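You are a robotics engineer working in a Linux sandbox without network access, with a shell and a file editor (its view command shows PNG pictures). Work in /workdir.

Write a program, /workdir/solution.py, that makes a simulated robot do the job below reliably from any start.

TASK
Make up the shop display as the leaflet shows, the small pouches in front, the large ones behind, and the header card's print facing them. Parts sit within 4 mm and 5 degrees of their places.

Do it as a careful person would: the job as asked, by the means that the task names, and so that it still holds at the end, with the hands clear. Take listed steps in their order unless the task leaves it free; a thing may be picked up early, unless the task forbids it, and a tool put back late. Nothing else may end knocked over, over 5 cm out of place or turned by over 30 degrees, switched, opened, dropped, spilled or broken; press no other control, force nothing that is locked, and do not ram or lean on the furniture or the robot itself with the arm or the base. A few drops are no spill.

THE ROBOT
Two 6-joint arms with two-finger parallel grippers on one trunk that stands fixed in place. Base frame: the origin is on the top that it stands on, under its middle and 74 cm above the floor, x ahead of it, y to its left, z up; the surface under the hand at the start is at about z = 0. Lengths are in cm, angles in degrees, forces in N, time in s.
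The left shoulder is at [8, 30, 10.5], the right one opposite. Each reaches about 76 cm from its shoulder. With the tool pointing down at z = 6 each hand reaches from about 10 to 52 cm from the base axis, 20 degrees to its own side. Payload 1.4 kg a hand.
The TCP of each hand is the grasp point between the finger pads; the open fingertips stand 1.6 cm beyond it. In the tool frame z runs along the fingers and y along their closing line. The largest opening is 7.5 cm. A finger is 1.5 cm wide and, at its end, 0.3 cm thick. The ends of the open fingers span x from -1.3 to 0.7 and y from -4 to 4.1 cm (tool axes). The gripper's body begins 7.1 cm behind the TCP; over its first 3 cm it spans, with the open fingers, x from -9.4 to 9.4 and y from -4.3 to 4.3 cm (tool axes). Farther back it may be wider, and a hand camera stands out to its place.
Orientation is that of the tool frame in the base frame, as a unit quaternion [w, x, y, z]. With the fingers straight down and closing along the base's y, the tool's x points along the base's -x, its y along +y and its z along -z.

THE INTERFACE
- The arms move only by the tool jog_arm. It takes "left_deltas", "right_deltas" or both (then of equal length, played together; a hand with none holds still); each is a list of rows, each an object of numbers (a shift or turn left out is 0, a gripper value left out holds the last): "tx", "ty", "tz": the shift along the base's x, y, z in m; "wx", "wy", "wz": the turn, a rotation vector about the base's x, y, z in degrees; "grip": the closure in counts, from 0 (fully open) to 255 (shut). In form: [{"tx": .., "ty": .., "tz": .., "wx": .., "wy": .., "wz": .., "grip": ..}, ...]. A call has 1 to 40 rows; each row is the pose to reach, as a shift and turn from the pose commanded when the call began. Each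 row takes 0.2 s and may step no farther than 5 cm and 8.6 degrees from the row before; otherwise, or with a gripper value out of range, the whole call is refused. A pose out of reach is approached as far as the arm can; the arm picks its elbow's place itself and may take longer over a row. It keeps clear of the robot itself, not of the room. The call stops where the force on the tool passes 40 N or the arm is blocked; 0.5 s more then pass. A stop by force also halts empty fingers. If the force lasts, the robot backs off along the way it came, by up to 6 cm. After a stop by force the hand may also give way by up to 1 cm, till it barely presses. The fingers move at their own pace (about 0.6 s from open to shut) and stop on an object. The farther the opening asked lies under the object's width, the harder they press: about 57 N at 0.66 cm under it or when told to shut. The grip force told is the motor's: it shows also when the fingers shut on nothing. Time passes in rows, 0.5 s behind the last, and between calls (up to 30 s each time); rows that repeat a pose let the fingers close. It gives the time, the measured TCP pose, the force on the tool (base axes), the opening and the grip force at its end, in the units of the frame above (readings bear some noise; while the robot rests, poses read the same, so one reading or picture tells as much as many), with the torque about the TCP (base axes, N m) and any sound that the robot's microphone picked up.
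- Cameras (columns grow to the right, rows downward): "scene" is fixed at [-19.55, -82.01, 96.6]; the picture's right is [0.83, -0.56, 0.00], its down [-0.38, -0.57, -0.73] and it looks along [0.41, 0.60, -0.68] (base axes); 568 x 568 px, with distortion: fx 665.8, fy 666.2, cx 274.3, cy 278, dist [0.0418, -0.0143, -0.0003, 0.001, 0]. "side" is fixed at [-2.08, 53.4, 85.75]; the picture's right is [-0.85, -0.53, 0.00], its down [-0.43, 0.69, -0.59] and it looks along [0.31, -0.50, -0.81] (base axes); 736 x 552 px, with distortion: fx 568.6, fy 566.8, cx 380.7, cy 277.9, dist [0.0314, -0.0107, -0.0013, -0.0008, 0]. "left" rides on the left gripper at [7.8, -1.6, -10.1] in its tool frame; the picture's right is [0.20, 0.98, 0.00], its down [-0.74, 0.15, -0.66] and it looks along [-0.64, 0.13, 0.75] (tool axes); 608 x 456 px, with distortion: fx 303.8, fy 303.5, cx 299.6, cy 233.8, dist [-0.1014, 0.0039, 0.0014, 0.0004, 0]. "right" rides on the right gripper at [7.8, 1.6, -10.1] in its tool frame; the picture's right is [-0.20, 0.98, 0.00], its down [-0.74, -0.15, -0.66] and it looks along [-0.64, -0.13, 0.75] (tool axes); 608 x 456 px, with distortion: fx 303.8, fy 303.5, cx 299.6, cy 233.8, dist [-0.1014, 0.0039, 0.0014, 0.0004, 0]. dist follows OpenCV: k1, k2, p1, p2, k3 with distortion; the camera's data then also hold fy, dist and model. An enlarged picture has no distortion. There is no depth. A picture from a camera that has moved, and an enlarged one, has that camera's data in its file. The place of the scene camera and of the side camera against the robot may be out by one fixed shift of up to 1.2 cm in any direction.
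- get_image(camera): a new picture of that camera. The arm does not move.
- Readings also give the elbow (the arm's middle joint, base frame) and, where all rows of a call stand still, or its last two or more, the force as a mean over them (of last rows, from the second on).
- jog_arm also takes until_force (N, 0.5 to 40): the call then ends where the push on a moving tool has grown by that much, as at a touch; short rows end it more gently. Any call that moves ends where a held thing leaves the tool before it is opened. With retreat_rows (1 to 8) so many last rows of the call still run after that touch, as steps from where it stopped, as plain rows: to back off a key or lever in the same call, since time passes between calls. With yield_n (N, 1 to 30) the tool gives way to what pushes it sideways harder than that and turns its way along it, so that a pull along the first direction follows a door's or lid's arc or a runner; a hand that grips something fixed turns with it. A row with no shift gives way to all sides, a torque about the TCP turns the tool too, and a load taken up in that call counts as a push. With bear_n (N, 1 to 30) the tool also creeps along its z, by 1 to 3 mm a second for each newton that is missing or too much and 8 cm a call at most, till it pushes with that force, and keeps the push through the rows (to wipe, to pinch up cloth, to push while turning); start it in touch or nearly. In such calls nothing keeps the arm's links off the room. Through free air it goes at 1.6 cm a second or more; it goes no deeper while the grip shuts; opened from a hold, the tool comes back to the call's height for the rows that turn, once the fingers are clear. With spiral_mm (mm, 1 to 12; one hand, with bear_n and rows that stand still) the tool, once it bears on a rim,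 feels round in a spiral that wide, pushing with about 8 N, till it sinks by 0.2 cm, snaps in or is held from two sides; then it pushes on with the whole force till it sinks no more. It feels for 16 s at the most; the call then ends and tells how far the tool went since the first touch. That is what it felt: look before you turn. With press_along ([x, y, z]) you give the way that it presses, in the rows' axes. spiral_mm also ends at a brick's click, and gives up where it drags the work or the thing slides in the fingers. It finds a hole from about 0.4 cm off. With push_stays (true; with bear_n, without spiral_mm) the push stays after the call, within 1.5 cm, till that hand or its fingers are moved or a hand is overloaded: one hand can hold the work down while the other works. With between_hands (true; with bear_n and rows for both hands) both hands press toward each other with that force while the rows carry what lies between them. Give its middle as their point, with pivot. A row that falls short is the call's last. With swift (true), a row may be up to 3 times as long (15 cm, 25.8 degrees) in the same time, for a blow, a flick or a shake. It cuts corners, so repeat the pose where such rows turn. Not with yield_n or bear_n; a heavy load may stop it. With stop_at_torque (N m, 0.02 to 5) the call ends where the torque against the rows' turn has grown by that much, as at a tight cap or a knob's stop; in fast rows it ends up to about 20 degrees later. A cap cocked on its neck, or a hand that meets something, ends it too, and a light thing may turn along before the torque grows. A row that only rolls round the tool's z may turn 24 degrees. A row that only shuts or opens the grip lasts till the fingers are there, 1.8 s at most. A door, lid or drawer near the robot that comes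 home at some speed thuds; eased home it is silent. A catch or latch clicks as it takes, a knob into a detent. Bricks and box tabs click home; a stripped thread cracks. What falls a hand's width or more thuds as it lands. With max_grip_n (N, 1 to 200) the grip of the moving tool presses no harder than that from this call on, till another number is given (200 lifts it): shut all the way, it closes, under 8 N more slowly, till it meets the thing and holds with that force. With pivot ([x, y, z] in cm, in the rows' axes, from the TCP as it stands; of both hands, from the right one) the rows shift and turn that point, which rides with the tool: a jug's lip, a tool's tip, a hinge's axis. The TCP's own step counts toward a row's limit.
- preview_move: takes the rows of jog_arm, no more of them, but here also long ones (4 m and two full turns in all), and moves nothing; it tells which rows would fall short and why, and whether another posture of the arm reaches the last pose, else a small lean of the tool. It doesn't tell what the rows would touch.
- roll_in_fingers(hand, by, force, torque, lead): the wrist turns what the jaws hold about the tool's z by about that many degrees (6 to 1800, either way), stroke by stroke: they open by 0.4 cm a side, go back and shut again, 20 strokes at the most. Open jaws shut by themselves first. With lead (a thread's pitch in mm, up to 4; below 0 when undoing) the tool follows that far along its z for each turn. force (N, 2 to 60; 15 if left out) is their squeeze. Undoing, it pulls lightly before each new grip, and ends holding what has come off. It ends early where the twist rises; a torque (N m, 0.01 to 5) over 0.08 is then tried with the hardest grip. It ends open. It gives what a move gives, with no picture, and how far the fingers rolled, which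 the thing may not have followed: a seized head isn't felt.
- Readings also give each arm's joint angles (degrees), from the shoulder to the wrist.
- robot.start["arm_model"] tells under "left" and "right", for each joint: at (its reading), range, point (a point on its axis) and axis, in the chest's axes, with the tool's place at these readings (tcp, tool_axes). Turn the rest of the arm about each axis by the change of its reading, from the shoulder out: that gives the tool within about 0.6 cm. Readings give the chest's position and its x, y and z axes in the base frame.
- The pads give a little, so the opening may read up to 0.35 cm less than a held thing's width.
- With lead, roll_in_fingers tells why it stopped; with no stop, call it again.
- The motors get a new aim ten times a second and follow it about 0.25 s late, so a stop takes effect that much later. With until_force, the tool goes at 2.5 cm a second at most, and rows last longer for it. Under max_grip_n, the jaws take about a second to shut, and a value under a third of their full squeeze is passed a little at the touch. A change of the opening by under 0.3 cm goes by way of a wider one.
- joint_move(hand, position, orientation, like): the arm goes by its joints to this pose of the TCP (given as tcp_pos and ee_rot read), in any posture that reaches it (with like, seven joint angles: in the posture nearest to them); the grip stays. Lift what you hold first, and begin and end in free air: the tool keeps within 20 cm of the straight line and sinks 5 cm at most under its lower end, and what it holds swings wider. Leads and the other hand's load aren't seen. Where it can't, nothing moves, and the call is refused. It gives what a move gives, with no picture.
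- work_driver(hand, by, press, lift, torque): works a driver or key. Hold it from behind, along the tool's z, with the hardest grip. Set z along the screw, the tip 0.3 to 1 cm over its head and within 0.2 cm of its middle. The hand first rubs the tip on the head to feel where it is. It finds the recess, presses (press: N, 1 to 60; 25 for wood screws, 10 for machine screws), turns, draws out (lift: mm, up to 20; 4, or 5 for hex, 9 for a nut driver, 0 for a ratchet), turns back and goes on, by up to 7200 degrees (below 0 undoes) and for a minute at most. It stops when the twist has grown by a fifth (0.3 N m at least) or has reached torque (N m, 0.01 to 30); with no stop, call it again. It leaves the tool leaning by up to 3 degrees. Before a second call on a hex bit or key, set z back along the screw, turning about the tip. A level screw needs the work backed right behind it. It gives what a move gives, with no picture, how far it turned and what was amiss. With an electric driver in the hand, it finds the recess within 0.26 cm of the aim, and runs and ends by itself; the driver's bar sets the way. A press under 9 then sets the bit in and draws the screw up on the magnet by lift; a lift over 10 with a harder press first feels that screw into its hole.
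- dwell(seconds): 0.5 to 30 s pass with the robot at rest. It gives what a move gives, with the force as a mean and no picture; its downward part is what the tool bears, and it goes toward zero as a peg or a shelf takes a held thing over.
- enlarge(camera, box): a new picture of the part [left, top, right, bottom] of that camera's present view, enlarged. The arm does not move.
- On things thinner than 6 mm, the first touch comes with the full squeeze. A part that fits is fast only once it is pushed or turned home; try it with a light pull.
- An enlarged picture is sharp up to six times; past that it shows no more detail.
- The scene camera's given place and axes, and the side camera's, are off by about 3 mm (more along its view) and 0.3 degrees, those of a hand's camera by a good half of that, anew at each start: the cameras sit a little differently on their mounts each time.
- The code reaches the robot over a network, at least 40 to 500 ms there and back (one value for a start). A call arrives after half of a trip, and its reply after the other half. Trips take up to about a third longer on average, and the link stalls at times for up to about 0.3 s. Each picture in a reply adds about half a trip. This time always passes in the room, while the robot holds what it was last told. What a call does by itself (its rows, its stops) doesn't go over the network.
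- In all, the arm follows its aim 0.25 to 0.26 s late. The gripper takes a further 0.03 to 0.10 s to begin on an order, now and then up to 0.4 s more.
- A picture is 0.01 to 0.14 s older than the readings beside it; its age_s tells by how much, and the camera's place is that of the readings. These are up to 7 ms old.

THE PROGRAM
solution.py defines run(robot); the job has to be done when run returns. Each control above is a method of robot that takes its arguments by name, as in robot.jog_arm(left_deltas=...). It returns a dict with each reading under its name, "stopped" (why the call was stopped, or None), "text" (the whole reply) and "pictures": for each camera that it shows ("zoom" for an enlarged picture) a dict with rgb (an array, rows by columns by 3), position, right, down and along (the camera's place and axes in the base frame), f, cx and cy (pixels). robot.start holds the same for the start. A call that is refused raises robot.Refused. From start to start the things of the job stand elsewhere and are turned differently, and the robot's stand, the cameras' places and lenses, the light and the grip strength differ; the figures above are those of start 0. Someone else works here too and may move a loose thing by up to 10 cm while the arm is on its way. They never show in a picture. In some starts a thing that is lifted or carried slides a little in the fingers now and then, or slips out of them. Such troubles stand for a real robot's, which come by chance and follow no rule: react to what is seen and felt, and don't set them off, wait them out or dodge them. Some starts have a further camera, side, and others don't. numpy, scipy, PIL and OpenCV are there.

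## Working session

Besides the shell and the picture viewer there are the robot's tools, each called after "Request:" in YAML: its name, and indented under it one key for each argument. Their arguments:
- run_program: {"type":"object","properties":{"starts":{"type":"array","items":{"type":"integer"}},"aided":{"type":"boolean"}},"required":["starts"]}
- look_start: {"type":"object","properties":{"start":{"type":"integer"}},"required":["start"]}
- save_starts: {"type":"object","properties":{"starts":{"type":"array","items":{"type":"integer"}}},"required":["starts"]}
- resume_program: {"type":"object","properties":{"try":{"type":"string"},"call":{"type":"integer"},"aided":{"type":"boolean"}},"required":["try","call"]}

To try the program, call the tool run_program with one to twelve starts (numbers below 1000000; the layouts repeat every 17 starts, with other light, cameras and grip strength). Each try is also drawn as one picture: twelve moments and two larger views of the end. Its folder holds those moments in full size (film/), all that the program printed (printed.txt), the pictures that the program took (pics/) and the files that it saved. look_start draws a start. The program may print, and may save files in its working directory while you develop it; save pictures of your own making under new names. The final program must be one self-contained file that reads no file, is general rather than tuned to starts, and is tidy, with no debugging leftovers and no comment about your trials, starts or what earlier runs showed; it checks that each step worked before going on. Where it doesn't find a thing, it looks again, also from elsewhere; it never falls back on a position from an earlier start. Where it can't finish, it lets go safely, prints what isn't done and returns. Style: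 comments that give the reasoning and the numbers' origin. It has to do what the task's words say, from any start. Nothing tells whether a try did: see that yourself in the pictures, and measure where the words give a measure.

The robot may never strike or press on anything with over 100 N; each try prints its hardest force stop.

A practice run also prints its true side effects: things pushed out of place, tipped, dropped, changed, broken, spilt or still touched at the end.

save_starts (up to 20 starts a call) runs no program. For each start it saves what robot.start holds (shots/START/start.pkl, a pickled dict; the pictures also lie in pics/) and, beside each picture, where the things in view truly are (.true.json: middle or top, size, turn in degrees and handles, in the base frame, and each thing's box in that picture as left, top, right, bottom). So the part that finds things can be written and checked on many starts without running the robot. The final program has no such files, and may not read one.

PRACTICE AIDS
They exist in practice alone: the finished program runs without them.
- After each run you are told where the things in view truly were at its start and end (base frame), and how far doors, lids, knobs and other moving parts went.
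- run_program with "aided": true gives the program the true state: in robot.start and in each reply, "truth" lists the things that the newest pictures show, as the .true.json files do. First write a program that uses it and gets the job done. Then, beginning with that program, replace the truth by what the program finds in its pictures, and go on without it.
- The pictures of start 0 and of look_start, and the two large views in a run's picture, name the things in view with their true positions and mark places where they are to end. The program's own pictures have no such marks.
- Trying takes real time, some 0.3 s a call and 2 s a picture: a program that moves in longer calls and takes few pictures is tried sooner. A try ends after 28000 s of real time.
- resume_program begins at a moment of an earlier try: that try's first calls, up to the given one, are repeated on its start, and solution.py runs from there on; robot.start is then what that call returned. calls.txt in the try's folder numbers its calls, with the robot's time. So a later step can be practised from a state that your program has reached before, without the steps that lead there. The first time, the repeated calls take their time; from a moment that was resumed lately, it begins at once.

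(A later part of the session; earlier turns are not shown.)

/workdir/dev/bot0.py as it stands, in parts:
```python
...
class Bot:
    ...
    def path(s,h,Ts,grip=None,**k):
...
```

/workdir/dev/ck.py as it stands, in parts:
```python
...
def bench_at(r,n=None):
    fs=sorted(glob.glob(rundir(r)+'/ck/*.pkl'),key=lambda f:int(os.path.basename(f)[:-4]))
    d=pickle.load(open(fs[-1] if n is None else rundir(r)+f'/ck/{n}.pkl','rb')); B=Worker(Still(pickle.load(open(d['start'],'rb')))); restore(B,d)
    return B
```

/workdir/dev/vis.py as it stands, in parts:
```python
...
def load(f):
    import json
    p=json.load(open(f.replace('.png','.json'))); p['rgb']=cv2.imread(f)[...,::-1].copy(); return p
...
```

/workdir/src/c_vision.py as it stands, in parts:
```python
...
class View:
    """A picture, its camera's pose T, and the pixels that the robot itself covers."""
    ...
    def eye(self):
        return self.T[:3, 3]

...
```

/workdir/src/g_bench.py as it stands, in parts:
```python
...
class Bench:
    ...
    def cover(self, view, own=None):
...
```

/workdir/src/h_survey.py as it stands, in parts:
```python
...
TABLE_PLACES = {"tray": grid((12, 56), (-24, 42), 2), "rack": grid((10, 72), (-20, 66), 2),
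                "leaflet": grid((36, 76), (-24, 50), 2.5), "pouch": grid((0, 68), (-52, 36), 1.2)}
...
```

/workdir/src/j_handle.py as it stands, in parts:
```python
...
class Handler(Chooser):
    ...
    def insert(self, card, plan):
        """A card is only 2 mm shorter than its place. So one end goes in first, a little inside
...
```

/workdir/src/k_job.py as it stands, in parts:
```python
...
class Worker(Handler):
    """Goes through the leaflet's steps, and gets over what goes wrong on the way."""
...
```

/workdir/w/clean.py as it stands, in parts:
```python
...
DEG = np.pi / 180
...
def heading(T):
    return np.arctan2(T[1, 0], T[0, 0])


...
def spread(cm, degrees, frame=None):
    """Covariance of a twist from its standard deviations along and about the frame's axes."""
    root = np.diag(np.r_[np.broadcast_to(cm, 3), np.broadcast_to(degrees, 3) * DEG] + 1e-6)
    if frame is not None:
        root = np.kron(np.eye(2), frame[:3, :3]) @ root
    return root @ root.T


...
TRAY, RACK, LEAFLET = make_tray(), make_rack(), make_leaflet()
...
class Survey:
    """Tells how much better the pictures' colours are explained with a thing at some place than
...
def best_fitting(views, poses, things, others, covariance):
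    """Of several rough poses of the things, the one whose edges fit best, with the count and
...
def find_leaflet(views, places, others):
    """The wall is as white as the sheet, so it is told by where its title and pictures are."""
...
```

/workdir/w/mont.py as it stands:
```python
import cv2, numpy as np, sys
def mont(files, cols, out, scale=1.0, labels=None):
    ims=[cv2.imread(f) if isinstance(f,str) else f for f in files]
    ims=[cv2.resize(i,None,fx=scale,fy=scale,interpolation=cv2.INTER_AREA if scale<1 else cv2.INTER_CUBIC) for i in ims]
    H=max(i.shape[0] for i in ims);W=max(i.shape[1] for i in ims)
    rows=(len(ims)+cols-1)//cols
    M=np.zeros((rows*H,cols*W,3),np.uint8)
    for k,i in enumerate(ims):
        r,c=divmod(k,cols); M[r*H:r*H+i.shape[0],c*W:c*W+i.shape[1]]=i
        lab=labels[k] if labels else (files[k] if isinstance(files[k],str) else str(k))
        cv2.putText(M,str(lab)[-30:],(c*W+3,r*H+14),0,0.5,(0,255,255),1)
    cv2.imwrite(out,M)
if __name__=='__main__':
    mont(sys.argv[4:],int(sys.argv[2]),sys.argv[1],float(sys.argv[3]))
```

```bash
cd /workdir && cat src/e_plan.py; ls runs/024_start151 runs/024_start151/my
```

```text
# ------------------------------------------------------------------------ keeping clear

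def chain(link, a, b, radius, count):
    return [(link, *p, radius) for p in np.linspace(a, b, count)]


# The arm as spheres (link, x, y, z, radius), sized from pictures of it; link 6 is the tool.
ARM_SPHERES = np.array(
    chain(1, (0, 0, 8), (0, 0, 22), 3.8, 5)
    + chain(2, (0, -2, 0), (0, 2, 0), 3.8, 2) + chain(2, (5, -2, 6), (5, 2, 6), 3.5, 2)
    + chain(2, (9, 0, 6), (24.5, 0, 6), 3.6, 5)
    + chain(3, (4, 0, 4), (7.4, 0, 0), 3.2, 2)
    + [(3, 7.4 + 1.6 * np.cos(a), 1.6 * np.sin(a), z, 1.6) for a in np.arange(6) * np.pi / 3 for z in (5.5, 8.2)]
    + chain(6, (-4.4, 0, -11.5), (-4.4, 0, -16.6), 3.1, 3)
    + [(6, x, y, z, 1.1) for x in np.linspace(-8.5, -0.4, 6) for y in (-3.2, 3.2) for z in (-7.9, -9.3)]
    + [(6, x, y, -8.6, 1.4) for x in (-8.3, -0.6) for y in (-1.1, 1.1)])
# One finger, measured from its pad's face: wedge-shaped, straight on the camera's side.
FINGER_SPHERES = np.array(
    [(0.35, 0.1, 1.3, 0.3), (-0.35, 0.1, 1.3, 0.3), (0.3, 0.2, 0.3, 0.35), (-0.9, 0.2, 0.3, 0.35), (0.2, 0.25, -1.0, 0.45),
     (-2.0, 0.25, -1.0, 0.45), (0.1, 0.5, -2.5, 0.65), (-3.2, 0.5, -2.5, 0.65), (-1.5, 0.5, -2.5, 0.65),
     (-0.1, 0.8, -4.2, 0.9), (-4.6, 0.8, -4.2, 0.9), (-2.3, 0.8, -4.2, 0.9),
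     (-0.5, 1.3, -6.2, 1.3), (-3.2, 1.3, -6.2, 1.3), (-6.0, 1.3, -6.2, 1.3), (-8.7, 1.3, -6.9, 1.3)])
FULL_OPENING = 7.5


def spheres_of(hand, opening=FULL_OPENING, load=()):
    """All spheres of an arm; load holds (x, y, z, radius) rows in the tool frame."""
    side = -1 if hand == "left" else 1
    camera = chain(6, (0.5, 0.6 * side, -11.5), (6, 1.4 * side, -11.3), 0.9, 4) + [(6, 8.5, 1.8 * side, -11.2, 1.9)]
    fingers = [(6, x, s * (y + opening / 2), z, r) for x, y, z, r in FINGER_SPHERES for s in (-1, 1)]
    return np.vstack([ARM_SPHERES, camera, fingers] + [(6, *row) for row in load])


@cache
def spheres_in(solid):
    """Rows of (x, y, z, radius) that stand for a carried pouch or card."""
    if isinstance(solid, Round):
        return np.array([(0, 0, z, POUCH_RADIUS) for z in np.linspace(1.5, solid.high[2] - 2, 4)])
    xs, zs = (np.linspace(solid.low[i] + 0.3, solid.high[i] - 0.3, int((solid.high - solid.low)[i] / 2) + 2) for i in (0, 2))
    return np.array([(x, 0, z, 0.4) for i, x in enumerate(xs) for j, z in enumerate(zs)
                     if x in xs[[0, -1]] or z in zs[[0, -1]] or i % 2 + j % 2 == 0])


def place_spheres(frames, spheres):
    frames = frames[..., spheres[:, 0].astype(int), :3, :]
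    return (frames[..., :3] @ spheres[:, 1:4, None])[..., 0] + frames[..., 3]


class Obstacles:
    """The table, boxes (pose, low corner, high corner) and rods (end, end, radius). Where things
    may stand that aren't known yet, the hand has to stay over the height floor."""

    def __init__(self, boxes, rods, floor=0.0):
        frames = np.array([inv(T @ shift(*np.add(low, high) / 2)) for T, low, high in boxes])
        self.axes = frames[:, :3, :3].transpose(2, 1, 0).reshape(3, -1).astype(np.float32)
        self.origin = frames[:, :3, 3].T.ravel().astype(np.float32)
        self.half = np.array([np.subtract(high, low) / 2 for _, low, high in boxes], np.float32).T
        self.start = np.array([rod[0] for rod in rods], np.float32)
        along = np.array([rod[1] for rod in rods], np.float32) - self.start
        self.length, self.along = norm(along), unit(along)
        self.radius, self.floor = np.array([rod[2] for rod in rods], np.float32), floor

    def distance(self, points):
        P = points.reshape(-1, 3).astype(np.float32)
        out = np.abs(P @ self.axes + self.origin).reshape(len(P), 3, -1) - self.half
        boxes = np.sqrt((np.maximum(out, 0) ** 2).sum(1)) + np.minimum(out.max(1), 0)
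        t = P @ self.along.T - (self.start * self.along).sum(1)
        u = np.clip(t, 0, self.length)
        square = (P * P).sum(1)[:, None] - 2 * P @ self.start.T + (self.start ** 2).sum(1) - 2 * t * u + u * u
        rods = np.sqrt(np.maximum(square, 0)) - self.radius
        return np.minimum(P[:, 2], np.minimum(boxes.min(1), rods.min(1))).reshape(points.shape[:-1])


class Planner:
    """Ways through joint space that keep one arm, with its load, clear of the obstacles."""

    def __init__(self, arm, spheres, obstacles):
        self.arm, self.spheres, self.obstacles = arm, spheres, obstacles
        self.outer = spheres[:, 0] >= 3

    def gaps(self, q):
        """Each sphere's place, and its distances from the obstacles, the floor and its own arm. The robot
        goes by its readings in keeping off itself, with margins of its own that are in the radii here."""
        P = place_spheres(links(self.arm.base, q), self.spheres)
        frames, foot = links(self.arm.nominal, q - self.arm.errors[:6]), self.arm.nominal[:3, 3]
        read, own = place_spheres(frames, self.spheres), np.inf
        shoulder, elbow = frames[..., 1, None, :3, 3], frames[..., 2, None, :3, 3]
        for a, b, radius in ((0 * UP, 7 * UP, 5.7), (foot * (1, 1, 0), foot, 5.0), (foot * (1, -1, 0), foot * (1, -1, 1), 8.3),
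                             (shoulder, 0.75 * shoulder + 0.25 * elbow, 5.1), (shoulder, elbow, 3.8)):
            u = np.clip(((read - a) * (b - a)).sum(-1) / ((b - a) ** 2).sum(-1), 0, 1)
            own = np.minimum(own, norm(read - a - u[..., None] * (b - a)) - radius - self.arm.shyness)
        outer = np.where(self.outer, [P[..., 2] - self.obstacles.floor, own], np.inf)
        return P, np.stack([self.obstacles.distance(P), *outer], -2) - self.spheres[:, 4]

    def clearance(self, q):
        return self.gaps(q)[1].min((-2, -1))

    def way(self, start, goal, margin):
        """Corner angles from start to goal, or None. The margin holds but for the ends, where a sphere
        that is nearer than that has to gain room as it moves away."""
        ends = [self.gaps(q) for q in (start, goal)]

        def clear(q):
            (P, gaps), need = self.gaps(q), margin
            for there, gap in ends:
                away = norm(P - there)[:, None]
                need = np.minimum(need, gap - 0.15 + 0.08 * away + 0.015 * away ** 2)
            return (gaps >= need).all() and usual_posture(q).all()

        def free(a, b):
            # The weights are each joint's longest lever, so nothing moves over 1.2 cm a step.
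            q = np.linspace(a, b, int(norm((b - a) * (55, 55, 42, 32, 28, 16)) / 1.2) + 2)
            return clear(q[4::9] if len(q) > 4 else q) and clear(q)

        if free(start, goal):
            return [start, goal]
        trees = [[[start]], [[goal]]]
        for attempt in range(2000):
            grown, other = trees[attempt % 2], trees[1 - attempt % 2]
            route = grown[RNG.integers(len(grown)) if attempt > 40 else 0]
            # Most ways round lead over things, so new corners lean toward a raised arm.
            step = RNG.normal(size=6) * (0.3, 0.2, 0.2, 0.3, 0.3, 0.5) + (0, -0.25, 0, -0.1, 0, 0)
            q = np.clip(route[-1] + step * RNG.uniform(0.3, 1.15) ** 2, *(self.arm.limits + (4 * DEG, -4 * DEG)).T)
            if not free(route[-1], q):
                continue
            grown.append(route + [q])
            for rest in sorted(other, key=lambda r: norm(r[-1] - q))[:3]:
                if free(q, rest[-1]):
                    corners = (grown[-1] + rest[::-1])[::1 if attempt % 2 == 0 else -1]
                    short, i = [start], 0
                    while i < len(corners) - 1:
                        i = next(j for j in range(len(corners) - 1, i, -1)
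                                 if j == i + 1 or free(corners[i], corners[j]))
                        short.append(corners[i])
                    return short
        return None


def usual_posture(q):
    """Rows give tool poses, and the robot finds the same angles for them only away from the
    stretched elbow and with the wrist ahead of the arm's foot."""
    slope = q[..., 1] + q[..., 2]
    ahead = (SHOULDER + UPPER_ARM * np.sin(q[..., 1]) + FOREARM[0] * np.cos(slope) + FOREARM[1] * np.sin(slope)
             + WRIST * np.cos(slope + q[..., 3]))
    return (ahead > 5) & (q[..., 2] > -66 * DEG)
runs/024_start151:
calls.txt
ck
film
film.png
fits.pkl
log.txt
my
pics
printed.txt
solution.py
spy.txt
start.pkl
truth.pkl

runs/024_start151/my:
0000_left.json
0000_left.png
0000_right.json
0000_right.png
0000_scene.json
0000_scene.png
0000_side.json
0000_side.png
```

```bash
cd /workdir && cat dev/ck.py dev/lib.py; sed -n '/^def find_leaflet/,/^def /p' src/d_find.py; python w/mont.py w/o.png 2 1 runs/024_start151/my/0000_scene.png runs/024_start151/my/0000_side.png; cat > w/t.py <<'E'
import sys; sys.path.insert(0,'/workdir/dev')
from ck import *
B = bench_at('024_start151', 20)
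print(B.leaflet.pose, heading(B.leaflet.pose)/DEG)
E
python w/t.py
```

```text
exec(open('/workdir/dev/show.py').read().split("if __name__")[0])
exec(open('/workdir/exp/restore.py').read())
class Still:
    def __init__(s,start): s.start=start
def bench_at(r,n=None):
    fs=sorted(glob.glob(rundir(r)+'/ck/*.pkl'),key=lambda f:int(os.path.basename(f)[:-4]))
    d=pickle.load(open(fs[-1] if n is None else rundir(r)+f'/ck/{n}.pkl','rb')); B=Worker(Still(pickle.load(open(d['start'],'rb')))); restore(B,d)
    return B
import os
os.environ['OMP_NUM_THREADS']='1'; os.environ['OPENBLAS_NUM_THREADS']='1'
import glob,pickle,json,time,sys
sys.path.insert(0,'/workdir')
for f in sorted(glob.glob('/workdir/src/*.py')): exec(compile(open(f).read(),f,'exec'))
from w.mont import mont
np.set_printoptions(precision=3,suppress=True,linewidth=200)
def loadpic(f):
    p=json.load(open(f.replace('.png','.json'))); p['rgb']=cv2.imread(f)[...,::-1].copy(); return p
def rT(r,h): return pose(Rotation.from_quat(np.roll(r[h+'_ee_rot'],-1)).as_matrix(),r[h+'_tcp_pos'])
def draw(view,targets,others=(),k=1):
    im=view.rgb[...,::-1].copy(); im[view.covered>0]=im[view.covered>0]*.7+(70,0,0)
    im=cv2.resize(im,None,fx=k,fy=k,interpolation=cv2.INTER_CUBIC); e=Edges(view,targets,others) if len(targets) else ()
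    if len(e):
        r,ok=e.match(3)
        for p,a,b in zip(e.pixels,r,ok):
            cv2.circle(im,tuple(np.rint(((p+.5)*k-.5)*8).astype(int)),7,(0,255,0) if b and abs(a)<1 else (255,0,255),-1,cv2.LINE_AA,3)
    return im
def tpose(t): return planar(*t['centre'][:2],t['yaw']*DEG)
def true_things(tr):
    tray=tpose(tr[0]); rack=tpose(tr[3])@shift(0,1.8,0); col={v:k for k,v in COLOURS.items()}
    return tray,rack,[(make_pouch(round(t["size"][2]-.1,1),col[t['name'].split()[1]]),planar(*t['centre'][:2])) for t in tr[7:]]
def find_leaflet(views, places, others):
    """The wall is as white as the sheet, so it is told by where its title and pictures are."""
    pictures = ([(10, 28.9, 10, 1), (10, 5.2, 3.2, 3.2), (-10, 5, 4.4, 3.4)] + [(y, 22.1, 3.9, 2.3) for y in (15, 5, -5, -15)]
                + [(15, 13.3, 3.9, 2.3), (5, 13.2, 2.8, 2.5), (-5, 13.3, 2.4, 2.5)])
    lean = turn(1, LEAFLET_LEAN)
    rows = [[*apply(lean, (-0.3, y, z)), *apply(lean, (-4, 0, 0)),
             INK if any(abs(y - a) < wide and abs(z - b) < high for a, b, wide, high in pictures) else PAPER]
            for y in np.arange(-19, 20, 2) for z in np.arange(1, 30, 2)]
    survey = Survey(views, print_classes)
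    backdrop = [(distance, np.full_like(material, ROOM)) for distance, material in survey.layer(others)]
    return survey.best_poses(np.array(rows), places, yaws(-70, 71, 10), backdrop, 5, 2.5)[0]


def find_pouches(survey, backdrop, places, solids):
[[ 0.429  0.903  0.    35.75 ]
 [-0.903  0.429  0.    51.5  ]
 [ 0.     0.     1.     0.   ]
 [ 0.     0.     0.     1.   ]] -64.6
```

View /workdir/w/o.png

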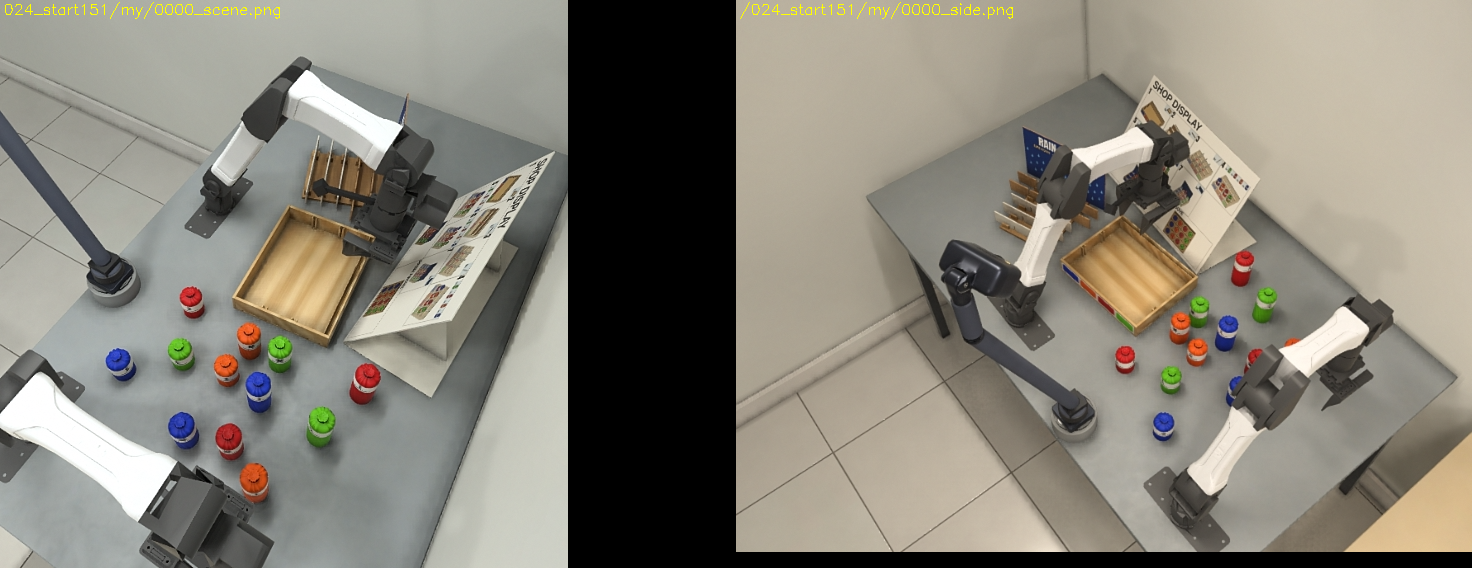

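```bash
cd /workdir && cat src/d_find.py; cat dev/s1.py
```

```text
# --------------------------------------------------------- searching the whole table top

def likelihoods():
    """Log chance of each colour class in a picture (columns) for each true material (rows)."""
    table = np.full((INK + 1, UNKNOWN + 1), 0.015)
    for material, chances in {
            TABLE: {TABLE: 0.7, WHITE: 0.17, WOOD: 0.04}, ROOM: {TABLE: 0.25, WHITE: 0.6, WOOD: 0.15},
            WOOD: {WOOD: 0.8, TABLE: 0.06, WHITE: 0.03}, WHITE: {WHITE: 0.4, TABLE: 0.5, WOOD: 0.06},
            PAPER: {WHITE: 0.75, TABLE: 0.12, WOOD: 0.1}, INK: {WOOD: 0.75, WHITE: 0.15, TABLE: 0.1},
            NAVY: {NAVY: 0.5, BLUE: 0.3, TABLE: 0.08, WHITE: 0.06},
            **{c: {c: 0.85, TABLE: 0.04, WHITE: 0.02, WOOD: 0.02} for c in COLOURS}}.items():
        table[material, list(chances)] = list(chances.values())
    table[BLUE, NAVY], table[:, UNKNOWN] = 0.1, 1
    return np.log(table).astype(np.float32)


LIKELIHOOD = likelihoods()
TABLE_TOP = np.array([(x, y, 0.0) for x in range(4, 62, 2) for y in range(-50, 62, 2)])


def balanced(view):
    """Hue, saturation and value, after the grey table has given the white balance."""
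    pixels, shown = view.shows(TABLE_TOP)
    samples = view.lookup(view.smooth, pixels[shown]) if shown.sum() > 40 else view.smooth[::8, ::8].reshape(-1, 3)
    saturation = 1 - samples.min(1) / (samples.max(1) + 1)
    samples = samples[saturation <= max(min(np.percentile(saturation, 60), 0.22), np.percentile(saturation, 10))]
    grey = np.median(samples[samples.sum(1) >= np.percentile(samples.sum(1), 20)], 0)
    return cv2.split(cv2.cvtColor(view.smooth / grey.astype(np.float32), cv2.COLOR_RGB2HSV))


def colour_classes(view):
    """Each pixel's material by its hue."""
    hue, saturation, value = balanced(view)
    hue = (hue + 30) % 360 - 30
    seen = np.where(value > 1.2, WHITE, TABLE).astype(np.uint8)
    for material, low, high, least in ((WOOD, 20, 48, 0.26), (ORANGE, 7, 23, 0.55), (RED, -15, 7, 0.45),
                                       (GREEN, 70, 130, 0.4), (NAVY, 210, 250, 0.27), (BLUE, 215, 250, 0.62)):
        seen[(hue > low) & (hue <= high) & (saturation > least) & (value > 0.12)] = material
    return seen


def print_classes(view):
    """WHITE for paper and wall alike, WOOD for anything printed on white."""
    _, saturation, value = balanced(view)
    size = int(view.focal[0] * 10 / norm(view.eye - (55, 15, 10))) | 1
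    lightness = cv2.blur(value * (1 - saturation), (size // 10 | 1,) * 2)
    paper = cv2.morphologyEx(lightness, cv2.MORPH_CLOSE, np.ones((size, size), np.uint8))
    return np.where(paper < 1.05, TABLE, np.where(lightness < 0.8 * paper, WOOD, WHITE)).astype(np.uint8)


def skin_of(things, step):
    rows = [(solid.skin(step), T) for solid, T in things]
    return np.vstack([np.c_[apply(T, skin[:, :3]), skin[:, 3:6] @ T[:3, :3].T, skin[:, 6]] for skin, T in rows])


def grid(x, y, step):
    return np.array([(a, b, 0.0) for a in np.arange(x[0], x[1] + 1e-6, step) for b in np.arange(y[0], y[1] + 1e-6, step)])


def around(p, half, step):
    return p + grid((-half, half), (-half, half), step)


def in_front(things, eye, points):
    """Which of the points have none of the things between them and the eye."""
    return cast(things, eye, unit(points - eye))[0] > norm(points - eye) - 0.5


class Survey:
    """Tells how much better the pictures' colours are explained with a thing at some place than
    without it: the gain in log chance, summed over its visible surface in square cm."""

    CELL = 3

    def __init__(self, views, classify=colour_classes):
        self.views, self.seen = views, [classify(view) for view in views]
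        for view, seen in zip(views, self.seen):
            seen[view.covered > 0] = seen[[0, -1]] = seen[:, [0, -1]] = UNKNOWN
        self.rays = [view.rays(np.mgrid[:view.height:self.CELL, :view.width:self.CELL].reshape(2, -1).T[:, ::-1]
                               + (self.CELL - 1) / 2) for view in views]

    def layer(self, things):
        """Distance and material of the things on a coarse raster of each picture."""
        return [cast(things, view.eye, rays)[:2] for view, rays in zip(self.views, self.rays)]

    @staticmethod
    def merge(layers):
        merged = []
        for stack in zip(*layers):
            distance, material = (np.array(part) for part in zip(*stack))
            merged.append((distance.min(0), np.take_along_axis(material, distance.argmin(0)[None], 0)[0]))
        return merged

    def contradictions(self, things):
        """Raster cells of each picture with a colour missing or a pouch's colour in excess; two
        cells, about a centimetre, are allowed for."""
        def near(image, *materials):
            return cv2.dilate(np.isin(image, materials).astype(np.uint8), np.ones((5, 5))) > 0

        for seen, (_, material) in zip(self.seen, self.layer(things)):
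            seen = seen[::self.CELL, ::self.CELL]
            material = material.reshape(seen.shape)
            odd = (material == WOOD) & ~near(seen, WOOD, ORANGE, UNKNOWN)
            for colour in COLOURS:
                alike = {BLUE: NAVY, ORANGE: WOOD}.get(colour, colour)
                odd |= (material == colour) & ~near(seen, colour, alike, UNKNOWN)
                odd |= (seen == colour) & ~near(material, colour, alike, PAPER)
            yield cv2.morphologyEx(odd.astype(np.uint8), cv2.MORPH_OPEN, np.ones((2, 2))) > 0

    def probe(self, skin, places, things=()):
        """For a skin shifted to each of the places: what every picture shows at its points. What the
        things in the skin hide of it is worked out once for each 20 cm square of places."""
        probes, squares = [], np.unique((places - places.min(0)) // 20 @ (1, 100, 0), return_inverse=True)[1]
        for view, seen in zip(self.views, self.seen):
            points = (places[:, None] + skin[:, :3]).astype(np.float32)
            to_eye = view.eye.astype(np.float32) - points
            distance = np.sqrt(np.einsum("ijk,ijk->ij", to_eye, to_eye))
            area = np.einsum("ijk,jk->ij", to_eye, skin[:, 3:6].astype(np.float32)) / distance
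            for square in range(squares.max() + 1 if things else 0):
                area[squares == square] *= in_front(things, view.eye - places[squares == square].mean(0), skin[:, :3])
            place, point = np.nonzero(area > 0)
            pixels, depth = view.project(points[place, point])
            column, row = np.clip(pixels + 0.5, 0, (view.width - 1, view.height - 1)).astype(np.int32).T
            shown = (depth > 3) & (seen[row, column] != UNKNOWN)
            place, point, column, row = place[shown], point[shown], column[shown], row[shown]
            probes.append((place.astype(np.int32), point.astype(np.int16), seen[row, column],
                           row // self.CELL * -(-view.width // self.CELL) + column // self.CELL,
                           distance[place, point], area[place, point]))
        return probes, len(places)

    def gains(self, probe, materials, backdrop):
        probes, count = probe
        total, materials = np.zeros(count), materials.astype(int)
        for (place, point, seen, cell, distance, area), (far, behind) in zip(probes, backdrop):
            gain = LIKELIHOOD[materials[point], seen] - LIKELIHOOD[behind[cell], seen]
            total += np.bincount(place, gain * area * (distance < far[cell] + 0.3), count)
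        return total

    def best_poses(self, skin, places, turns, backdrop, count, step, things=()):
        """The best few distinct (gain, pose) among the places and turns, each refined."""
        def scores(T, spots):
            turned = np.c_[apply(T, skin[:, :3]), skin[:, 3:6] @ T[:3, :3].T]
            return self.gains(self.probe(turned, spots, moved(T, things)), skin[:, 6], backdrop)

        table, found = np.array([scores(T, places) for T in turns]), []
        for _ in range(count):
            k, i = np.unravel_index(table.argmax(), table.shape)
            alike = [norm(rotvec(T @ inv(turns[k]))) < 25 * DEG for T in turns]
            table[np.ix_(alike, norm(places - places[i]) < 2.6 * step)] = -np.inf
            T, place = turns[k], places[i]
            for scale in (1, 0.4):
                spots = around(place, step * scale, step * scale / 2)
                options = [turn(2, angle * scale * DEG) @ T for angle in (-6, -3, 0, 3, 6)]
                local = np.array([scores(option, spots) for option in options])
                k, i = np.unravel_index(local.argmax(), local.shape)
                T, place = options[k], spots[i]
            found.append((local.max(), shift(*place) @ T))
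        return sorted(found, key=lambda entry: -entry[0])


def yaws(low, high, step):
    return turn(2, np.arange(low, high, step) * DEG)


def best_fitting(views, poses, things, others, covariance):
    """Of several rough poses of the things, the one whose edges fit best, with the count and
    share of fitting edge points. Each picture is fitted alone, as each camera errs its own way."""
    results = []
    for T in poses:
        fits = [Fit([view], moved(T, things), others, T[:3, 3], covariance) for view in views]
        best = max(fits, key=lambda fit: 2 * fit.count - fit.expected)
        # With the camera's error, the thing seems above or below the table: follow the line of sight.
        seen, eye = best.M @ T, views[fits.index(best)].eye
        seen[:3, 3] -= (seen[:3, 3] - eye) * seen[2, 3] / (seen[2, 3] - eye[2])
        results.append((sum(max(2.5 * fit.count - fit.expected, 0) for fit in fits), flatten(seen), best))
    return max(results, key=lambda result: result[0])[1:]


ROUGH = spread((1.2, 1.2, 1), (0.5, 0.5, 3))


def find_tray(survey, backdrop, places, contents, others, guesses):
    """The tray's outline doesn't tell front from back; the edges of its labels and slot do."""
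    rough = survey.best_poses(skin_of(contents, 3), places, yaws(0, 180 if len(contents) == 1 else 360, 12), backdrop, 4, 2, contents)
    poses = [T @ turn(2, flip) for gain, T in rough if gain >= min(0.5 * rough[0][0], rough[0][0]) for flip in (0, np.pi)]
    return best_fitting(survey.views, guesses + poses, contents, others, ROUGH)


def find_rack(survey, backdrop, places, contents, others, guesses):
    rough = survey.best_poses(skin_of(contents, 3), places, yaws(0, 360, 12), backdrop, 4, 2, contents)
    return best_fitting(survey.views, guesses + [T for _, T in rough], contents, others, ROUGH)


def find_leaflet(views, places, others):
    """The wall is as white as the sheet, so it is told by where its title and pictures are."""
    pictures = ([(10, 28.9, 10, 1), (10, 5.2, 3.2, 3.2), (-10, 5, 4.4, 3.4)] + [(y, 22.1, 3.9, 2.3) for y in (15, 5, -5, -15)]
                + [(15, 13.3, 3.9, 2.3), (5, 13.2, 2.8, 2.5), (-5, 13.3, 2.4, 2.5)])
    lean = turn(1, LEAFLET_LEAN)
    rows = [[*apply(lean, (-0.3, y, z)), *apply(lean, (-4, 0, 0)),
             INK if any(abs(y - a) < wide and abs(z - b) < high for a, b, wide, high in pictures) else PAPER]
            for y in np.arange(-19, 20, 2) for z in np.arange(1, 30, 2)]
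    survey = Survey(views, print_classes)
    backdrop = [(distance, np.full_like(material, ROOM)) for distance, material in survey.layer(others)]
    return survey.best_poses(np.array(rows), places, yaws(-70, 71, 10), backdrop, 5, 2.5)[0]


def find_pouches(survey, backdrop, places, solids):
    """Gain and place of each standing pouch. They hide one another, so each in turn is put at its
    best place among the others, and pouches of one colour are tried in each other's places."""
    skins = [solid.skin(1.3) for solid in solids]
    probes = {}
    for solid, skin in zip(solids, skins):
        if solid.high[2] not in probes:
            probes[solid.high[2]] = survey.probe(skin, places)
    spot, layers, gain = {}, {}, {}

    def best(i, leave_out, near=None):
        rest = [j for j in spot if j not in leave_out]
        behind = survey.merge([backdrop] + [layers[j] for j in rest])

        def pick(spots, probe):
            gains = survey.gains(probe, skins[i][:, 6], behind)
            for j in rest:
                gains[norm(spots - spot[j]) < 2 * POUCH_RADIUS - 0.6] = -np.inf
            return gains.max(), spots[gains.argmax()]

        if near is None:
            near = pick(places, probes[solids[i].high[2]])[1]
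        spots = around(near, 1.8, 0.3)
        return pick(spots, survey.probe(skins[i], spots))

    def put(i, found):
        gain[i], spot[i] = found
        layers[i] = survey.layer([(solids[i], shift(*spot[i]))])

    order = sorted(range(len(solids)), key=lambda i: -solids[i].high[2])
    for _ in range(4):
        before = dict(spot)
        for i in order:
            put(i, best(i, [i]))
        for i, j in itertools.combinations(order, 2):
            if solids[i].materials[0] == solids[j].materials[0]:
                kept, swapped = ([best(i, [i, j], spot[a]), best(j, [i, j], spot[b])] for a, b in ((i, j), (j, i)))
                if swapped[0][0] + swapped[1][0] > kept[0][0] + kept[1][0]:
                    put(i, swapped[0])
                    put(j, swapped[1])
        if before and all(norm(before[i] - spot[i]) < 0.7 for i in order):
            break
    return [(gain[i], spot[i]) for i in range(len(solids))]
# survey on start pictures. python dev/s1.py [scene] starts
exec(open('/workdir/dev/lib.py').read())
class Fake:
    def __init__(s,n,drop):
        s.start=pickle.load(open(f'/workdir/shots/{n}/start.pkl','rb'))
        if drop: s.start['pictures'].pop('side')
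    def get_image(s,camera): return dict(pictures={camera:s.start['pictures'][camera]})
    def enlarge(s,camera,box):
        p=s.start['pictures'][camera]; v=View(p); l,t,r,b=box; k=min(600/max(r-l,b-t),2)
        K=np.array([[v.focal[0],0,v.centre[0]],[0,v.focal[1],v.centre[1]],[0,0,1]]); f=v.focal[0]*k; cx,cy=(v.centre[0]-l)*k,(v.centre[1]-t)*k
        m=cv2.initUndistortRectifyMap(K,v.dist,None,np.array([[f,0,cx],[0,f,cy],[0,0,1]]),(int((r-l)*k),int((b-t)*k)),cv2.CV_32FC1)
        z={a:p[a] for a in ('position','right','down','along')}; z.update(f=f,cx=cx,cy=cy,rgb=cv2.remap(p['rgb'],*m,cv2.INTER_CUBIC,borderMode=cv2.BORDER_REPLICATE))
        return dict(pictures={'zoom':z})
def err(A,B): d=inv(B)@A; return f'{norm(d[:2,3]):.1f}/{heading(d)/DEG:.0f}'
def test(n,drop):
    t0=time.time(); H=Worker(Fake(n,drop)); tr=json.load(open(f'shots/{n}/pics/000_scene.true.json'))['things']
    if len(tr)<16: tr=json.load(open(f'shots/{n}/pics/000_side.true.json'))['things']
    H.overview=lambda **k:[]; views=H.fixed_views(); globals().update(H=H,views=views)
    H.locate_leaflet(views)
    try: H.locate_tray(views)
    except Trouble as e: print(n,e,flush=True); return
    H.locate_rack(views); H.locate_pouches(views)
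    if len(tr)<16: print(n,'truth short',H.rack.known); return
    tray,rack,pouches=true_things(tr); M=tray@inv(H.tray.pose); M=M if abs(heading(M))<1 else tray@turn(2,np.pi)@inv(H.tray.pose)
    e=[norm((M@p.pose-T)[:2,3]) if p.known else -1 for p,(_,T) in zip(H.pouches,pouches)]
    print(n,'tray',err(H.tray.pose,tray),'rack',err(M@H.rack.pose,rack)+f' lean {np.arcsin(H.header.local[2,1])/DEG:.0f}' if H.rack.known else 'none','pouches',' '.join('-' if x<0 else f'{x:.1f}' for x in e),'unknown',sum(not p.known for p in H.pouches),f'{time.time()-t0:.0f}s',flush=True)
if __name__=='__main__':
    for n in sys.argv[1:]:
        if n!='scene': test(int(n),'scene' in sys.argv)
```

```bash
cd /workdir && cat src/c_vision.py
```

```text
# ------------------------------------------------------------- fitting models to pictures

TONE_WEIGHT = np.array([1.0, 2.0, 2.0])


def tones(rgb):
    """Log brightness, warmth and greenness; the 30 keeps dark grain from reading as colour."""
    total = rgb.sum(-1) + 30
    red, green, blue = rgb[..., 0], rgb[..., 1], rgb[..., 2]
    return np.stack([np.log(total), (red - blue) / total, (green - (red + blue) / 2) / total], -1)


def picture_pose(picture):
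    u, _, vt = np.linalg.svd(np.array([picture["right"], picture["down"], picture["along"]], float).T)
    return pose(u @ vt, picture["position"])


class View:
    """A picture, its camera's pose T, and the pixels that the robot itself covers."""

    def __init__(self, picture, T=None):
        self.rgb, self.lens, self.clutter = picture["rgb"], None, np.False_
        self.height, self.width = self.rgb.shape[:2]
        self.focal = np.array([picture["f"], picture.get("fy", picture["f"])], float)
        self.centre = np.array([picture["cx"], picture["cy"]], float)
        self.dist = np.array(picture.get("dist", np.zeros(5)), float)
        self.T = picture_pose(picture) if T is None else T
        self.smooth = cv2.GaussianBlur(self.rgb.astype(np.float32), (0, 0), 0.7)
        self.covered = np.zeros((self.height, self.width), np.uint8)

    @property
    def eye(self):
        return self.T[:3, 3]

    def project(self, points):
        """Pixels and depths."""
        Q = (points - self.eye) @ self.T[:3, :3]
        x, y = Q[..., 0] / np.maximum(Q[..., 2], 0.5), Q[..., 1] / np.maximum(Q[..., 2], 0.5)
        k1, k2, p1, p2, _ = self.dist
        r2 = np.minimum(x * x + y * y, 2.5)
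        gain = 1 + k1 * r2 + k2 * r2 * r2
        bent = np.stack([x * gain + 2 * p1 * x * y + p2 * (r2 + 2 * x * x),
                         y * gain + 2 * p2 * x * y + p1 * (r2 + 2 * y * y)], -1)
        return bent * self.focal + self.centre, Q[..., 2]

    def slack(self, points):
        """Pixels that an edge there may be out by: one, and 0.6 mm for the error of the models."""
        return np.hypot(1, 0.06 * self.focal[0] / np.maximum(norm(points - self.eye), 6))

    def rays(self, pixels):
        xy = cv2.undistortPoints(((pixels - self.centre) / self.focal).reshape(-1, 1, 2), np.eye(3), self.dist)
        return unit(np.c_[xy[:, 0], np.ones(len(xy))] @ self.T[:3, :3].T)

    def lookup(self, image, pixels):
        column = np.clip(np.rint(pixels[..., 0]), 0, self.width - 1).astype(int)
        return image[np.clip(np.rint(pixels[..., 1]), 0, self.height - 1).astype(int), column]

    def shows(self, points, border=4):
        """The points' pixels, and whether they are in the picture and not covered."""
        pixels, depth = self.project(points)
        inside = (pixels > border).all(-1) & (pixels < np.array([self.width, self.height]) - 1 - border).all(-1)
        return pixels, inside & (depth > 2) & (self.lookup(self.covered, pixels) == 0)

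    def cover_spheres(self, centres, radii):
        around = np.linspace(0, 2 * np.pi, 12, endpoint=False)[:, None]
        for centre, radius in zip(centres, radii):
            sight = unit(centre - self.eye)
            a = unit(np.cross(sight, self.T[:3, 1]))
            self.cover_hull(centre + radius * (np.cos(around) * a + np.sin(around) * np.cross(sight, a)))

    def cover_hull(self, points):
        pixels, depth = self.project(points)
        if depth.min() > 1:
            cv2.fillConvexPoly(self.covered, cv2.convexHull(np.rint(pixels).astype(np.int32)), 1)

    def cover_gripper(self, tool, opening, pad=0.2):
        """The camera's own fingers and body, as convex pieces with a margin for the mount."""
        # Finger sections: z, x from, x to, thickness.
        sections = [(1.6, -0.65, 0.65, 0.27), (-1.3, -3.0, 0.7, 0.65), (-6.8, -8.5, 0.7, 2.7), (-8.5, -10, 0.7, 2.7)]
        for side, pair in itertools.product((-1, 1), zip(sections, sections[1:])):
            self.cover_hull(apply(tool, [(x, side * (opening / 2 + y), z + pad) for z, a, b, thick in pair
                                         for x in (a - pad, b + pad) for y in (-pad, thick + pad)]))
        self.cover_hull(apply(tool, list(itertools.product((-6, 1), (-4.6, 4.6), (-6.2, -10.5)))))


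class Edges:
    """Points along the visible edges of some things, each with the direction across it in the
    picture and the change of tone that is expected in that direction. Offsets across an edge are
    counted in steps of its slack."""

    def __init__(self, view, targets, others=(), gap=5):
        lines = np.concatenate([apply(T, solid.lines(apply(inv(T), view.eye))) for solid, T in targets])
        along = lines[:, 1] - lines[:, 0]
        ends = view.project(lines)[0]
        length = (np.minimum(norm(ends[:, 1] - ends[:, 0]), norm(along) * view.focal[0] / 6)
                  / view.slack(lines.mean(1)))
        count = np.minimum(length / gap + (np.arange(len(lines)) * 0.618) % 1, 300).astype(int)
        line = np.repeat(np.arange(len(lines)), count)
        share = (np.arange(len(line)) - np.repeat(np.cumsum(count) - count, count) + 0.5) / count[line]
        points = lines[line, 0] + along[line] * share[:, None]
        keep = np.unique(np.rint(points / 0.03).astype(int) @ (1, 1 << 16, 1 << 32), return_index=True)[1]
        keep = keep[view.shows(points[keep])[1]]
        points, along = points[keep], unit(along[line[keep]])

        # An edge shows where the rays just to either side of it meet different surfaces.
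        reach, sight = norm(points - view.eye), unit(points - view.eye)
        across = unit(np.cross(sight, along))
        (near_a, mat_a, normal_a), (near_b, mat_b, normal_b) = (
            cast([*targets, *others], view.eye, unit(points + side * 0.012 * across - view.eye)) for side in (-1, 1))
        change = LOOK[mat_b] - LOOK[mat_a]
        # Faces that look up are lighter; wood is lighter or darker than the table by the light.
        change[:, 0] += 0.45 * (normal_b[:, 2] - normal_a[:, 2]) - 0.2 * (norm(normal_b) - norm(normal_a))
        change[(mat_a != mat_b) & (np.minimum(mat_a, mat_b) <= WOOD)
               & ~np.isin(np.maximum(mat_a, mat_b), (WHITE, NAVY, PAPER)), 0] = 0
        change *= TONE_WEIGHT
        with np.errstate(invalid="ignore"):
            # A hollow corner only darkens softly, so it can't be placed.
            hollow = ((np.abs(near_a - near_b) < 0.35) & (mat_a == mat_b)
                      & (((normal_b - normal_a) * across).sum(1) < 0))
        keep = ((np.abs(np.minimum(near_a, near_b) - reach) < 0.35) & ~hollow & (norm(change) > 0.15)
                & (mat_a != UNKNOWN) & (mat_b != UNKNOWN))
        self.view, self.points, self.change = view, points[keep], unit(change[keep])
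        self.pixels = view.project(self.points)[0]
        self.along = unit(view.project(self.points + 0.02 * along[keep])[0] - self.pixels)
        sideways = view.project(self.points + 0.02 * across[keep])[0] - self.pixels
        self.slack = view.slack(self.points)[:, None]
        self.across = unit(sideways - (sideways * self.along).sum(1)[:, None] * self.along) * self.slack

    def __len__(self):
        return len(self.points)

    def move(self, M):
        self.points = apply(M, self.points)
        self.pixels = self.view.project(self.points)[0]

    def jacobian(self, centre):
        """Steps across each edge for a unit of each part of a twist about centre."""
        return np.stack([((self.view.project(apply(twist(x, centre), self.points))[0] - self.pixels)
                          * self.across).sum(1) * 1e3 for x in 1e-3 * np.eye(6)], 1) / self.slack ** 2

    def profiles(self, reach, rows=slice(None)):
        """Offsets across the edges in half steps, and at each the change of tone in the expected
        direction and the plain contrast."""
        offsets, rgb = np.arange(-reach - 1, reach + 1.01, 0.5), 0
        for aside in (-1.5, 0, 1.5):
            at = ((self.pixels[rows] + aside * self.along[rows])[:, None]
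                  + self.across[rows, None] * offsets[:, None]).astype(np.float32)
            rgb = rgb + cv2.remap(self.view.smooth, at, None, cv2.INTER_LINEAR, borderMode=cv2.BORDER_REPLICATE) / 3
        tone = tones(rgb) * TONE_WEIGHT
        strength = ((tone[:, 4:] - tone[:, :-4]) * self.change[rows, None]).sum(2)
        strength *= self.view.lookup(self.view.covered, at[:, 2:-2]) == 0
        return offsets[2:-2], strength.astype(np.float32), norm(rgb[:, 3:-1] - rgb[:, 1:-3])

    def match(self, reach):
        """Offset of the best fitting edge in the picture within reach, and whether there is one."""
        offsets, strength, contrast = self.profiles(reach)
        peak = (strength >= cv2.dilate(strength, np.ones((1, 5)))) & (strength > 0.035)
        peak[:, [0, 1, -2, -1]] = False
        score = peak * np.minimum(strength, 0.2) * np.exp(-0.5 * (offsets / (0.6 * reach)) ** 2)
        row, k = np.arange(len(self)), np.clip(score.argmax(1), 3, len(offsets) - 4)
        k += contrast[row[:, None], k[:, None] + np.arange(-2, 3)].argmax(1) - 2
        a, b, c = (contrast[row, k + i] for i in (-1, 0, 1))
        return offsets[k] + 0.5 * np.clip((a - c) / np.minimum(2 * (a - 2 * b + c), -1e-6), -0.5, 0.5), score.max(1) > 0


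def rough_twist(edge_sets, centre, covariance):
    """Search the prior for the twist that lays the most edge points on edges of the pictures:
    random tries, then ever finer ones round the best."""
    root = np.linalg.cholesky(covariance)
    rows = slice(None, None, 1 + sum(map(len, edge_sets)) // 350)
    J = np.concatenate([edges.jacobian(centre)[rows] @ root for edges in edge_sets]).astype(np.float32)
    scatter = np.percentile(norm(J), 70)
    reach = int(np.clip(3 * scatter, 6, 120))
    strength = np.concatenate([edges.profiles(reach, rows)[1] for edges in edge_sets])
    peak = (strength > 0.042) & (strength >= cv2.dilate(strength, np.ones((1, 5))))
    index, width = np.arange(peak.shape[1]), peak.shape[1]
    before = index - np.maximum.accumulate(np.where(peak, index, -999), 1)
    after = np.minimum.accumulate(np.where(peak, index, 999)[:, ::-1], 1)[:, ::-1] - index
    to_peak = np.minimum(before, after) / 2
    tries, step, tolerance = np.vstack([np.zeros(6), RNG.normal(size=(4000, 6))]), 0.5, max(scatter / 4, 1.2)
    while True:
        table = np.exp(-0.5 * (to_peak / tolerance) ** 2)
        table -= table.mean(1, keepdims=True)
        table[:, [0, -1]] = 0
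        column = np.clip(2 * (tries.astype(np.float32) @ J.T + reach) + 0.5, 0, width - 1).astype(int)
        score = table.ravel()[column + np.arange(len(J)) * width].mean(1) - 0.002 * (tries ** 2).sum(1)
        best = tries[np.argsort(-score)[:60]]
        if tolerance <= 1.2 and step < 0.1:
            return root @ best[0]
        tolerance, step = max(tolerance * 0.75, 1.2), step * 0.72
        shape = np.linalg.cholesky(np.linalg.inv(2 * J.T @ J / len(J) / tolerance ** 2 + np.eye(6) / max(step, 0.15) ** 2))
        tries = np.vstack([best, np.repeat(best, 25, 0) + RNG.normal(size=(1500, 6)) @ shape.T])


class Fit:
    """The rigid move M of the targets that lays their edges on those in the views, given a prior
    covariance about centre. count edge points agree to a step; share is their part of all, and
    worst their part of those that tell the level direction which fits least."""

    def __init__(self, views, targets, others, centre, covariance, search=True):
        def sample(x):
            sets = [Edges(view, moved(twist(x, centre), targets), others) for view in views]
            return [edges for edges in sets if len(edges) > 3]

        self.M, self.centre, self.information = np.eye(4), centre, np.zeros((6, 6))
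        self.covariance, self.count, self.share, self.worst, self.expected = covariance, 0, 0.0, 0.0, 0
        x, prior = np.zeros(6), np.linalg.inv(covariance)
        edge_sets = sample(x)
        if search and edge_sets:
            x = rough_twist(edge_sets, centre, covariance)
            edge_sets = sample(x)
        for reach in (6, 5, 4, 3, 3):
            if reach == 4:
                edge_sets = sample(x)
            if not edge_sets:
                return
            offsets, found = (np.concatenate(part) for part in zip(*[edges.match(reach) for edges in edge_sets]))
            J = np.concatenate([edges.jacobian(centre + x[:3]) for edges in edge_sets])
            dx = np.zeros(6)
            for _ in range(6):
                # Neighbouring points err alike, so each counts as if it were good to 2.5 steps.
                weight = found / (1 + ((offsets - J @ dx) / (0.25 * reach)) ** 2) ** 2 / 6
                information = J.T @ (J * weight[:, None])
                dx = np.linalg.solve(information + prior, J.T @ (weight * offsets) - prior @ x)
            for edges in edge_sets:
                edges.move(twist(dx, centre + x[:3]))
            x = np.r_[x[:3] + dx[:3], rotvec(rot(dx[3:]) @ rot(x[3:]))]
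        self.x, self.M, self.information = x, twist(x, centre), information
        self.covariance = np.linalg.inv(information + prior)
        agree = found & (np.abs(offsets - J @ dx) < 1)
        self.expected, self.count, self.share = len(found), int(agree.sum()), agree.mean()
        J = unit(J[:, :2])
        self.worst = np.linalg.eigvals(np.linalg.solve(J.T @ J + 4 * np.eye(2), J[agree].T @ J[agree] + 2 * np.eye(2))).real.min()

    @property
    def good(self):
        """Fits that hold have shares of 0.55 to 0.95, those that miss mostly under 0.45."""
        return self.share > 0.5 and self.count > 20 or self.share > 0.85 and self.count > 12

    @property
    def firm(self):
        """A box that has slid along its sides still fits half of its edges."""
        return self.good and self.worst > 0.4
```

```bash
cd /workdir && cat > dev/l1.py <<'E'
exec(open('/workdir/dev/lib.py').read())
class Still:
    def __init__(s,start): s.start=start
def start_of(n):
    f=f'/workdir/shots/{n}/start.pkl'
    if not os.path.exists(f): f=sorted(glob.glob(f'/workdir/runs/*_start{n}/start.pkl'))[-1]
    return pickle.load(open(f,'rb'))
def views_of(n,drop=False):
    st=start_of(n)
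    if drop: st['pictures'].pop('side',None)
    H=Worker(Still(st)); return H,[H.cover(View(st['pictures'][k])) for k in H.lenses]
E
cat > w/t.py <<'E'
exec(open('/workdir/dev/l1.py').read())
H,views=views_of(151)
bp=Survey.best_poses
def b(s,*a,**k):
    r=bp(s,*a,**k); globals()['R']=r; globals()['S']=s; return r
Survey.best_poses=b
find_leaflet(views,TABLE_PLACES['leaflet'],[])
for g,T in R:
    f,fit=best_fitting(views,[T],[(LEAFLET,np.eye(4))],[],spread((0.8,0.8,0.6),(0.4,0.4,1.5)))
    print(round(g),T[:2,3],round(heading(T)/DEG),f[:2,3],round(heading(f)/DEG),fit.share,fit.count,fit.expected)
pal=np.array([(120,120,120),(0,100,200),(255,255,255)]+[(0,0,0)]*5+[(90,0,0)],np.uint8)
for i,s in enumerate(S.seen): cv2.imwrite(f'w/c{i}.png',pal[s])
print({k:(v[:2,3],round(heading(v)/DEG)) for k,v in pickle.load(open('w/leaf.pkl','rb')).items()})
E
python w/t.py; python w/mont.py w/o.png 2 1 w/c0.png w/c1.png
```

```text
2 [35.75 51.5 ] -65 [35.74  51.571] -65 0.13043478260869565 3 23
0 [58.5 49.5] -78 [58.487 49.595] -78 0.10526315789473684 4 38
-1 [66.5  50.75] -78 [66.46  51.172] -79 0.1 4 40
-1 [50.75 47.  ] -78 [50.753 46.871] -79 0.13513513513513514 5 37
-4 [57.5 35.5] -78 [57.494 35.537] -78 0.13333333333333333 8 60
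{0: (array([53.036,  7.508]), 2), 1: (array([51.375, 20.686]), -3), 2: (array([53.238, 15.591]), 1), 3: (array([51.751, 11.959]), -1), 4: (array([45.499, 31.066]), 3), 5: (array([49.945, 12.342]), 1), 6: (array([50.209,  8.12 ]), 11), 7: (array([54.46 ,  6.985]), -45), 8: (array([47.629,  7.538]), 0), 9: (array([53.047,  1.295]), 0), 10: (array([49.252,  7.727]), 1), 11: (array([46.383, 11.921]), 3), 12: (array([51.79,  8.03]), -2), 13: (array([52.32, 25.91]), -1), 14: (array([49.487, 26.824]), 1), 15: (array([46.725, 33.467]), -3), 16: (array([52.14 , 20.322]), 1)}
```

Request:
save_starts:
  starts: [400,401,402,403,404,405,406,407,408,409,410,411,412,413,414,415,416,417,418,419]

```text
shots/400: start.pkl, pics/000_scene.true.json, pics/000_right.true.json, pics/000_left.true.json, pics/000_side.true.json
shots/401: start.pkl, pics/000_scene.true.json, pics/000_right.true.json, pics/000_left.true.json, pics/000_side.true.json
shots/402: start.pkl, pics/000_scene.true.json, pics/000_right.true.json, pics/000_left.true.json, pics/000_side.true.json
shots/403: start.pkl, pics/000_scene.true.json, pics/000_right.true.json, pics/000_left.true.json, pics/000_side.true.json
shots/404: start.pkl, pics/000_scene.true.json, pics/000_right.true.json, pics/000_left.true.json, pics/000_side.true.json
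shots/405: start.pkl, pics/000_scene.true.json, pics/000_right.true.json, pics/000_left.true.json, pics/000_side.true.json
shots/406: start.pkl, pics/000_scene.true.json, pics/000_right.true.json, pics/000_left.true.json, pics/000_side.true.json
shots/407: start.pkl, pics/000_scene.true.json, pics/000_right.true.json, pics/000_left.true.json, pics/000_side.true.json
shots/408: start.pkl, pics/000_scene.true.json, pics/000_right.true.json, pics/000_left.true.json, pics/000_side.true.json
shots/409: start.pkl, pics/000_scene.true.json, pics/000_right.true.json, pics/000_left.true.json, pics/000_side.true.json
shots/410: start.pkl, pics/000_scene.true.json, pics/000_right.true.json, pics/000_left.true.json, pics/000_side.true.json
shots/411: start.pkl, pics/000_scene.true.json, pics/000_right.true.json, pics/000_left.true.json, pics/000_side.true.json
shots/412: start.pkl, pics/000_scene.true.json, pics/000_right.true.json, pics/000_left.true.json, pics/000_side.true.json
shots/413: start.pkl, pics/000_scene.true.json, pics/000_right.true.json, pics/000_left.true.json, pics/000_side.true.json
shots/414: start.pkl, pics/000_scene.true.json, pics/000_right.true.json, pics/000_left.true.json, pics/000_side.true.json
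shots/415: start.pkl, pics/000_scene.true.json, pics/000_right.true.json, pics/000_left.true.json, pics/000_side.true.json
shots/416: start.pkl, pics/000_scene.true.json, pics/000_right.true.json, pics/000_left.true.json, pics/000_side.true.json
shots/417: start.pkl, pics/000_scene.true.json, pics/000_right.true.json, pics/000_left.true.json, pics/000_side.true.json
shots/418: start.pkl, pics/000_scene.true.json, pics/000_right.true.json, pics/000_left.true.json, pics/000_side.true.json
shots/419: start.pkl, pics/000_scene.true.json, pics/000_right.true.json, pics/000_left.true.json, pics/000_side.true.json
```

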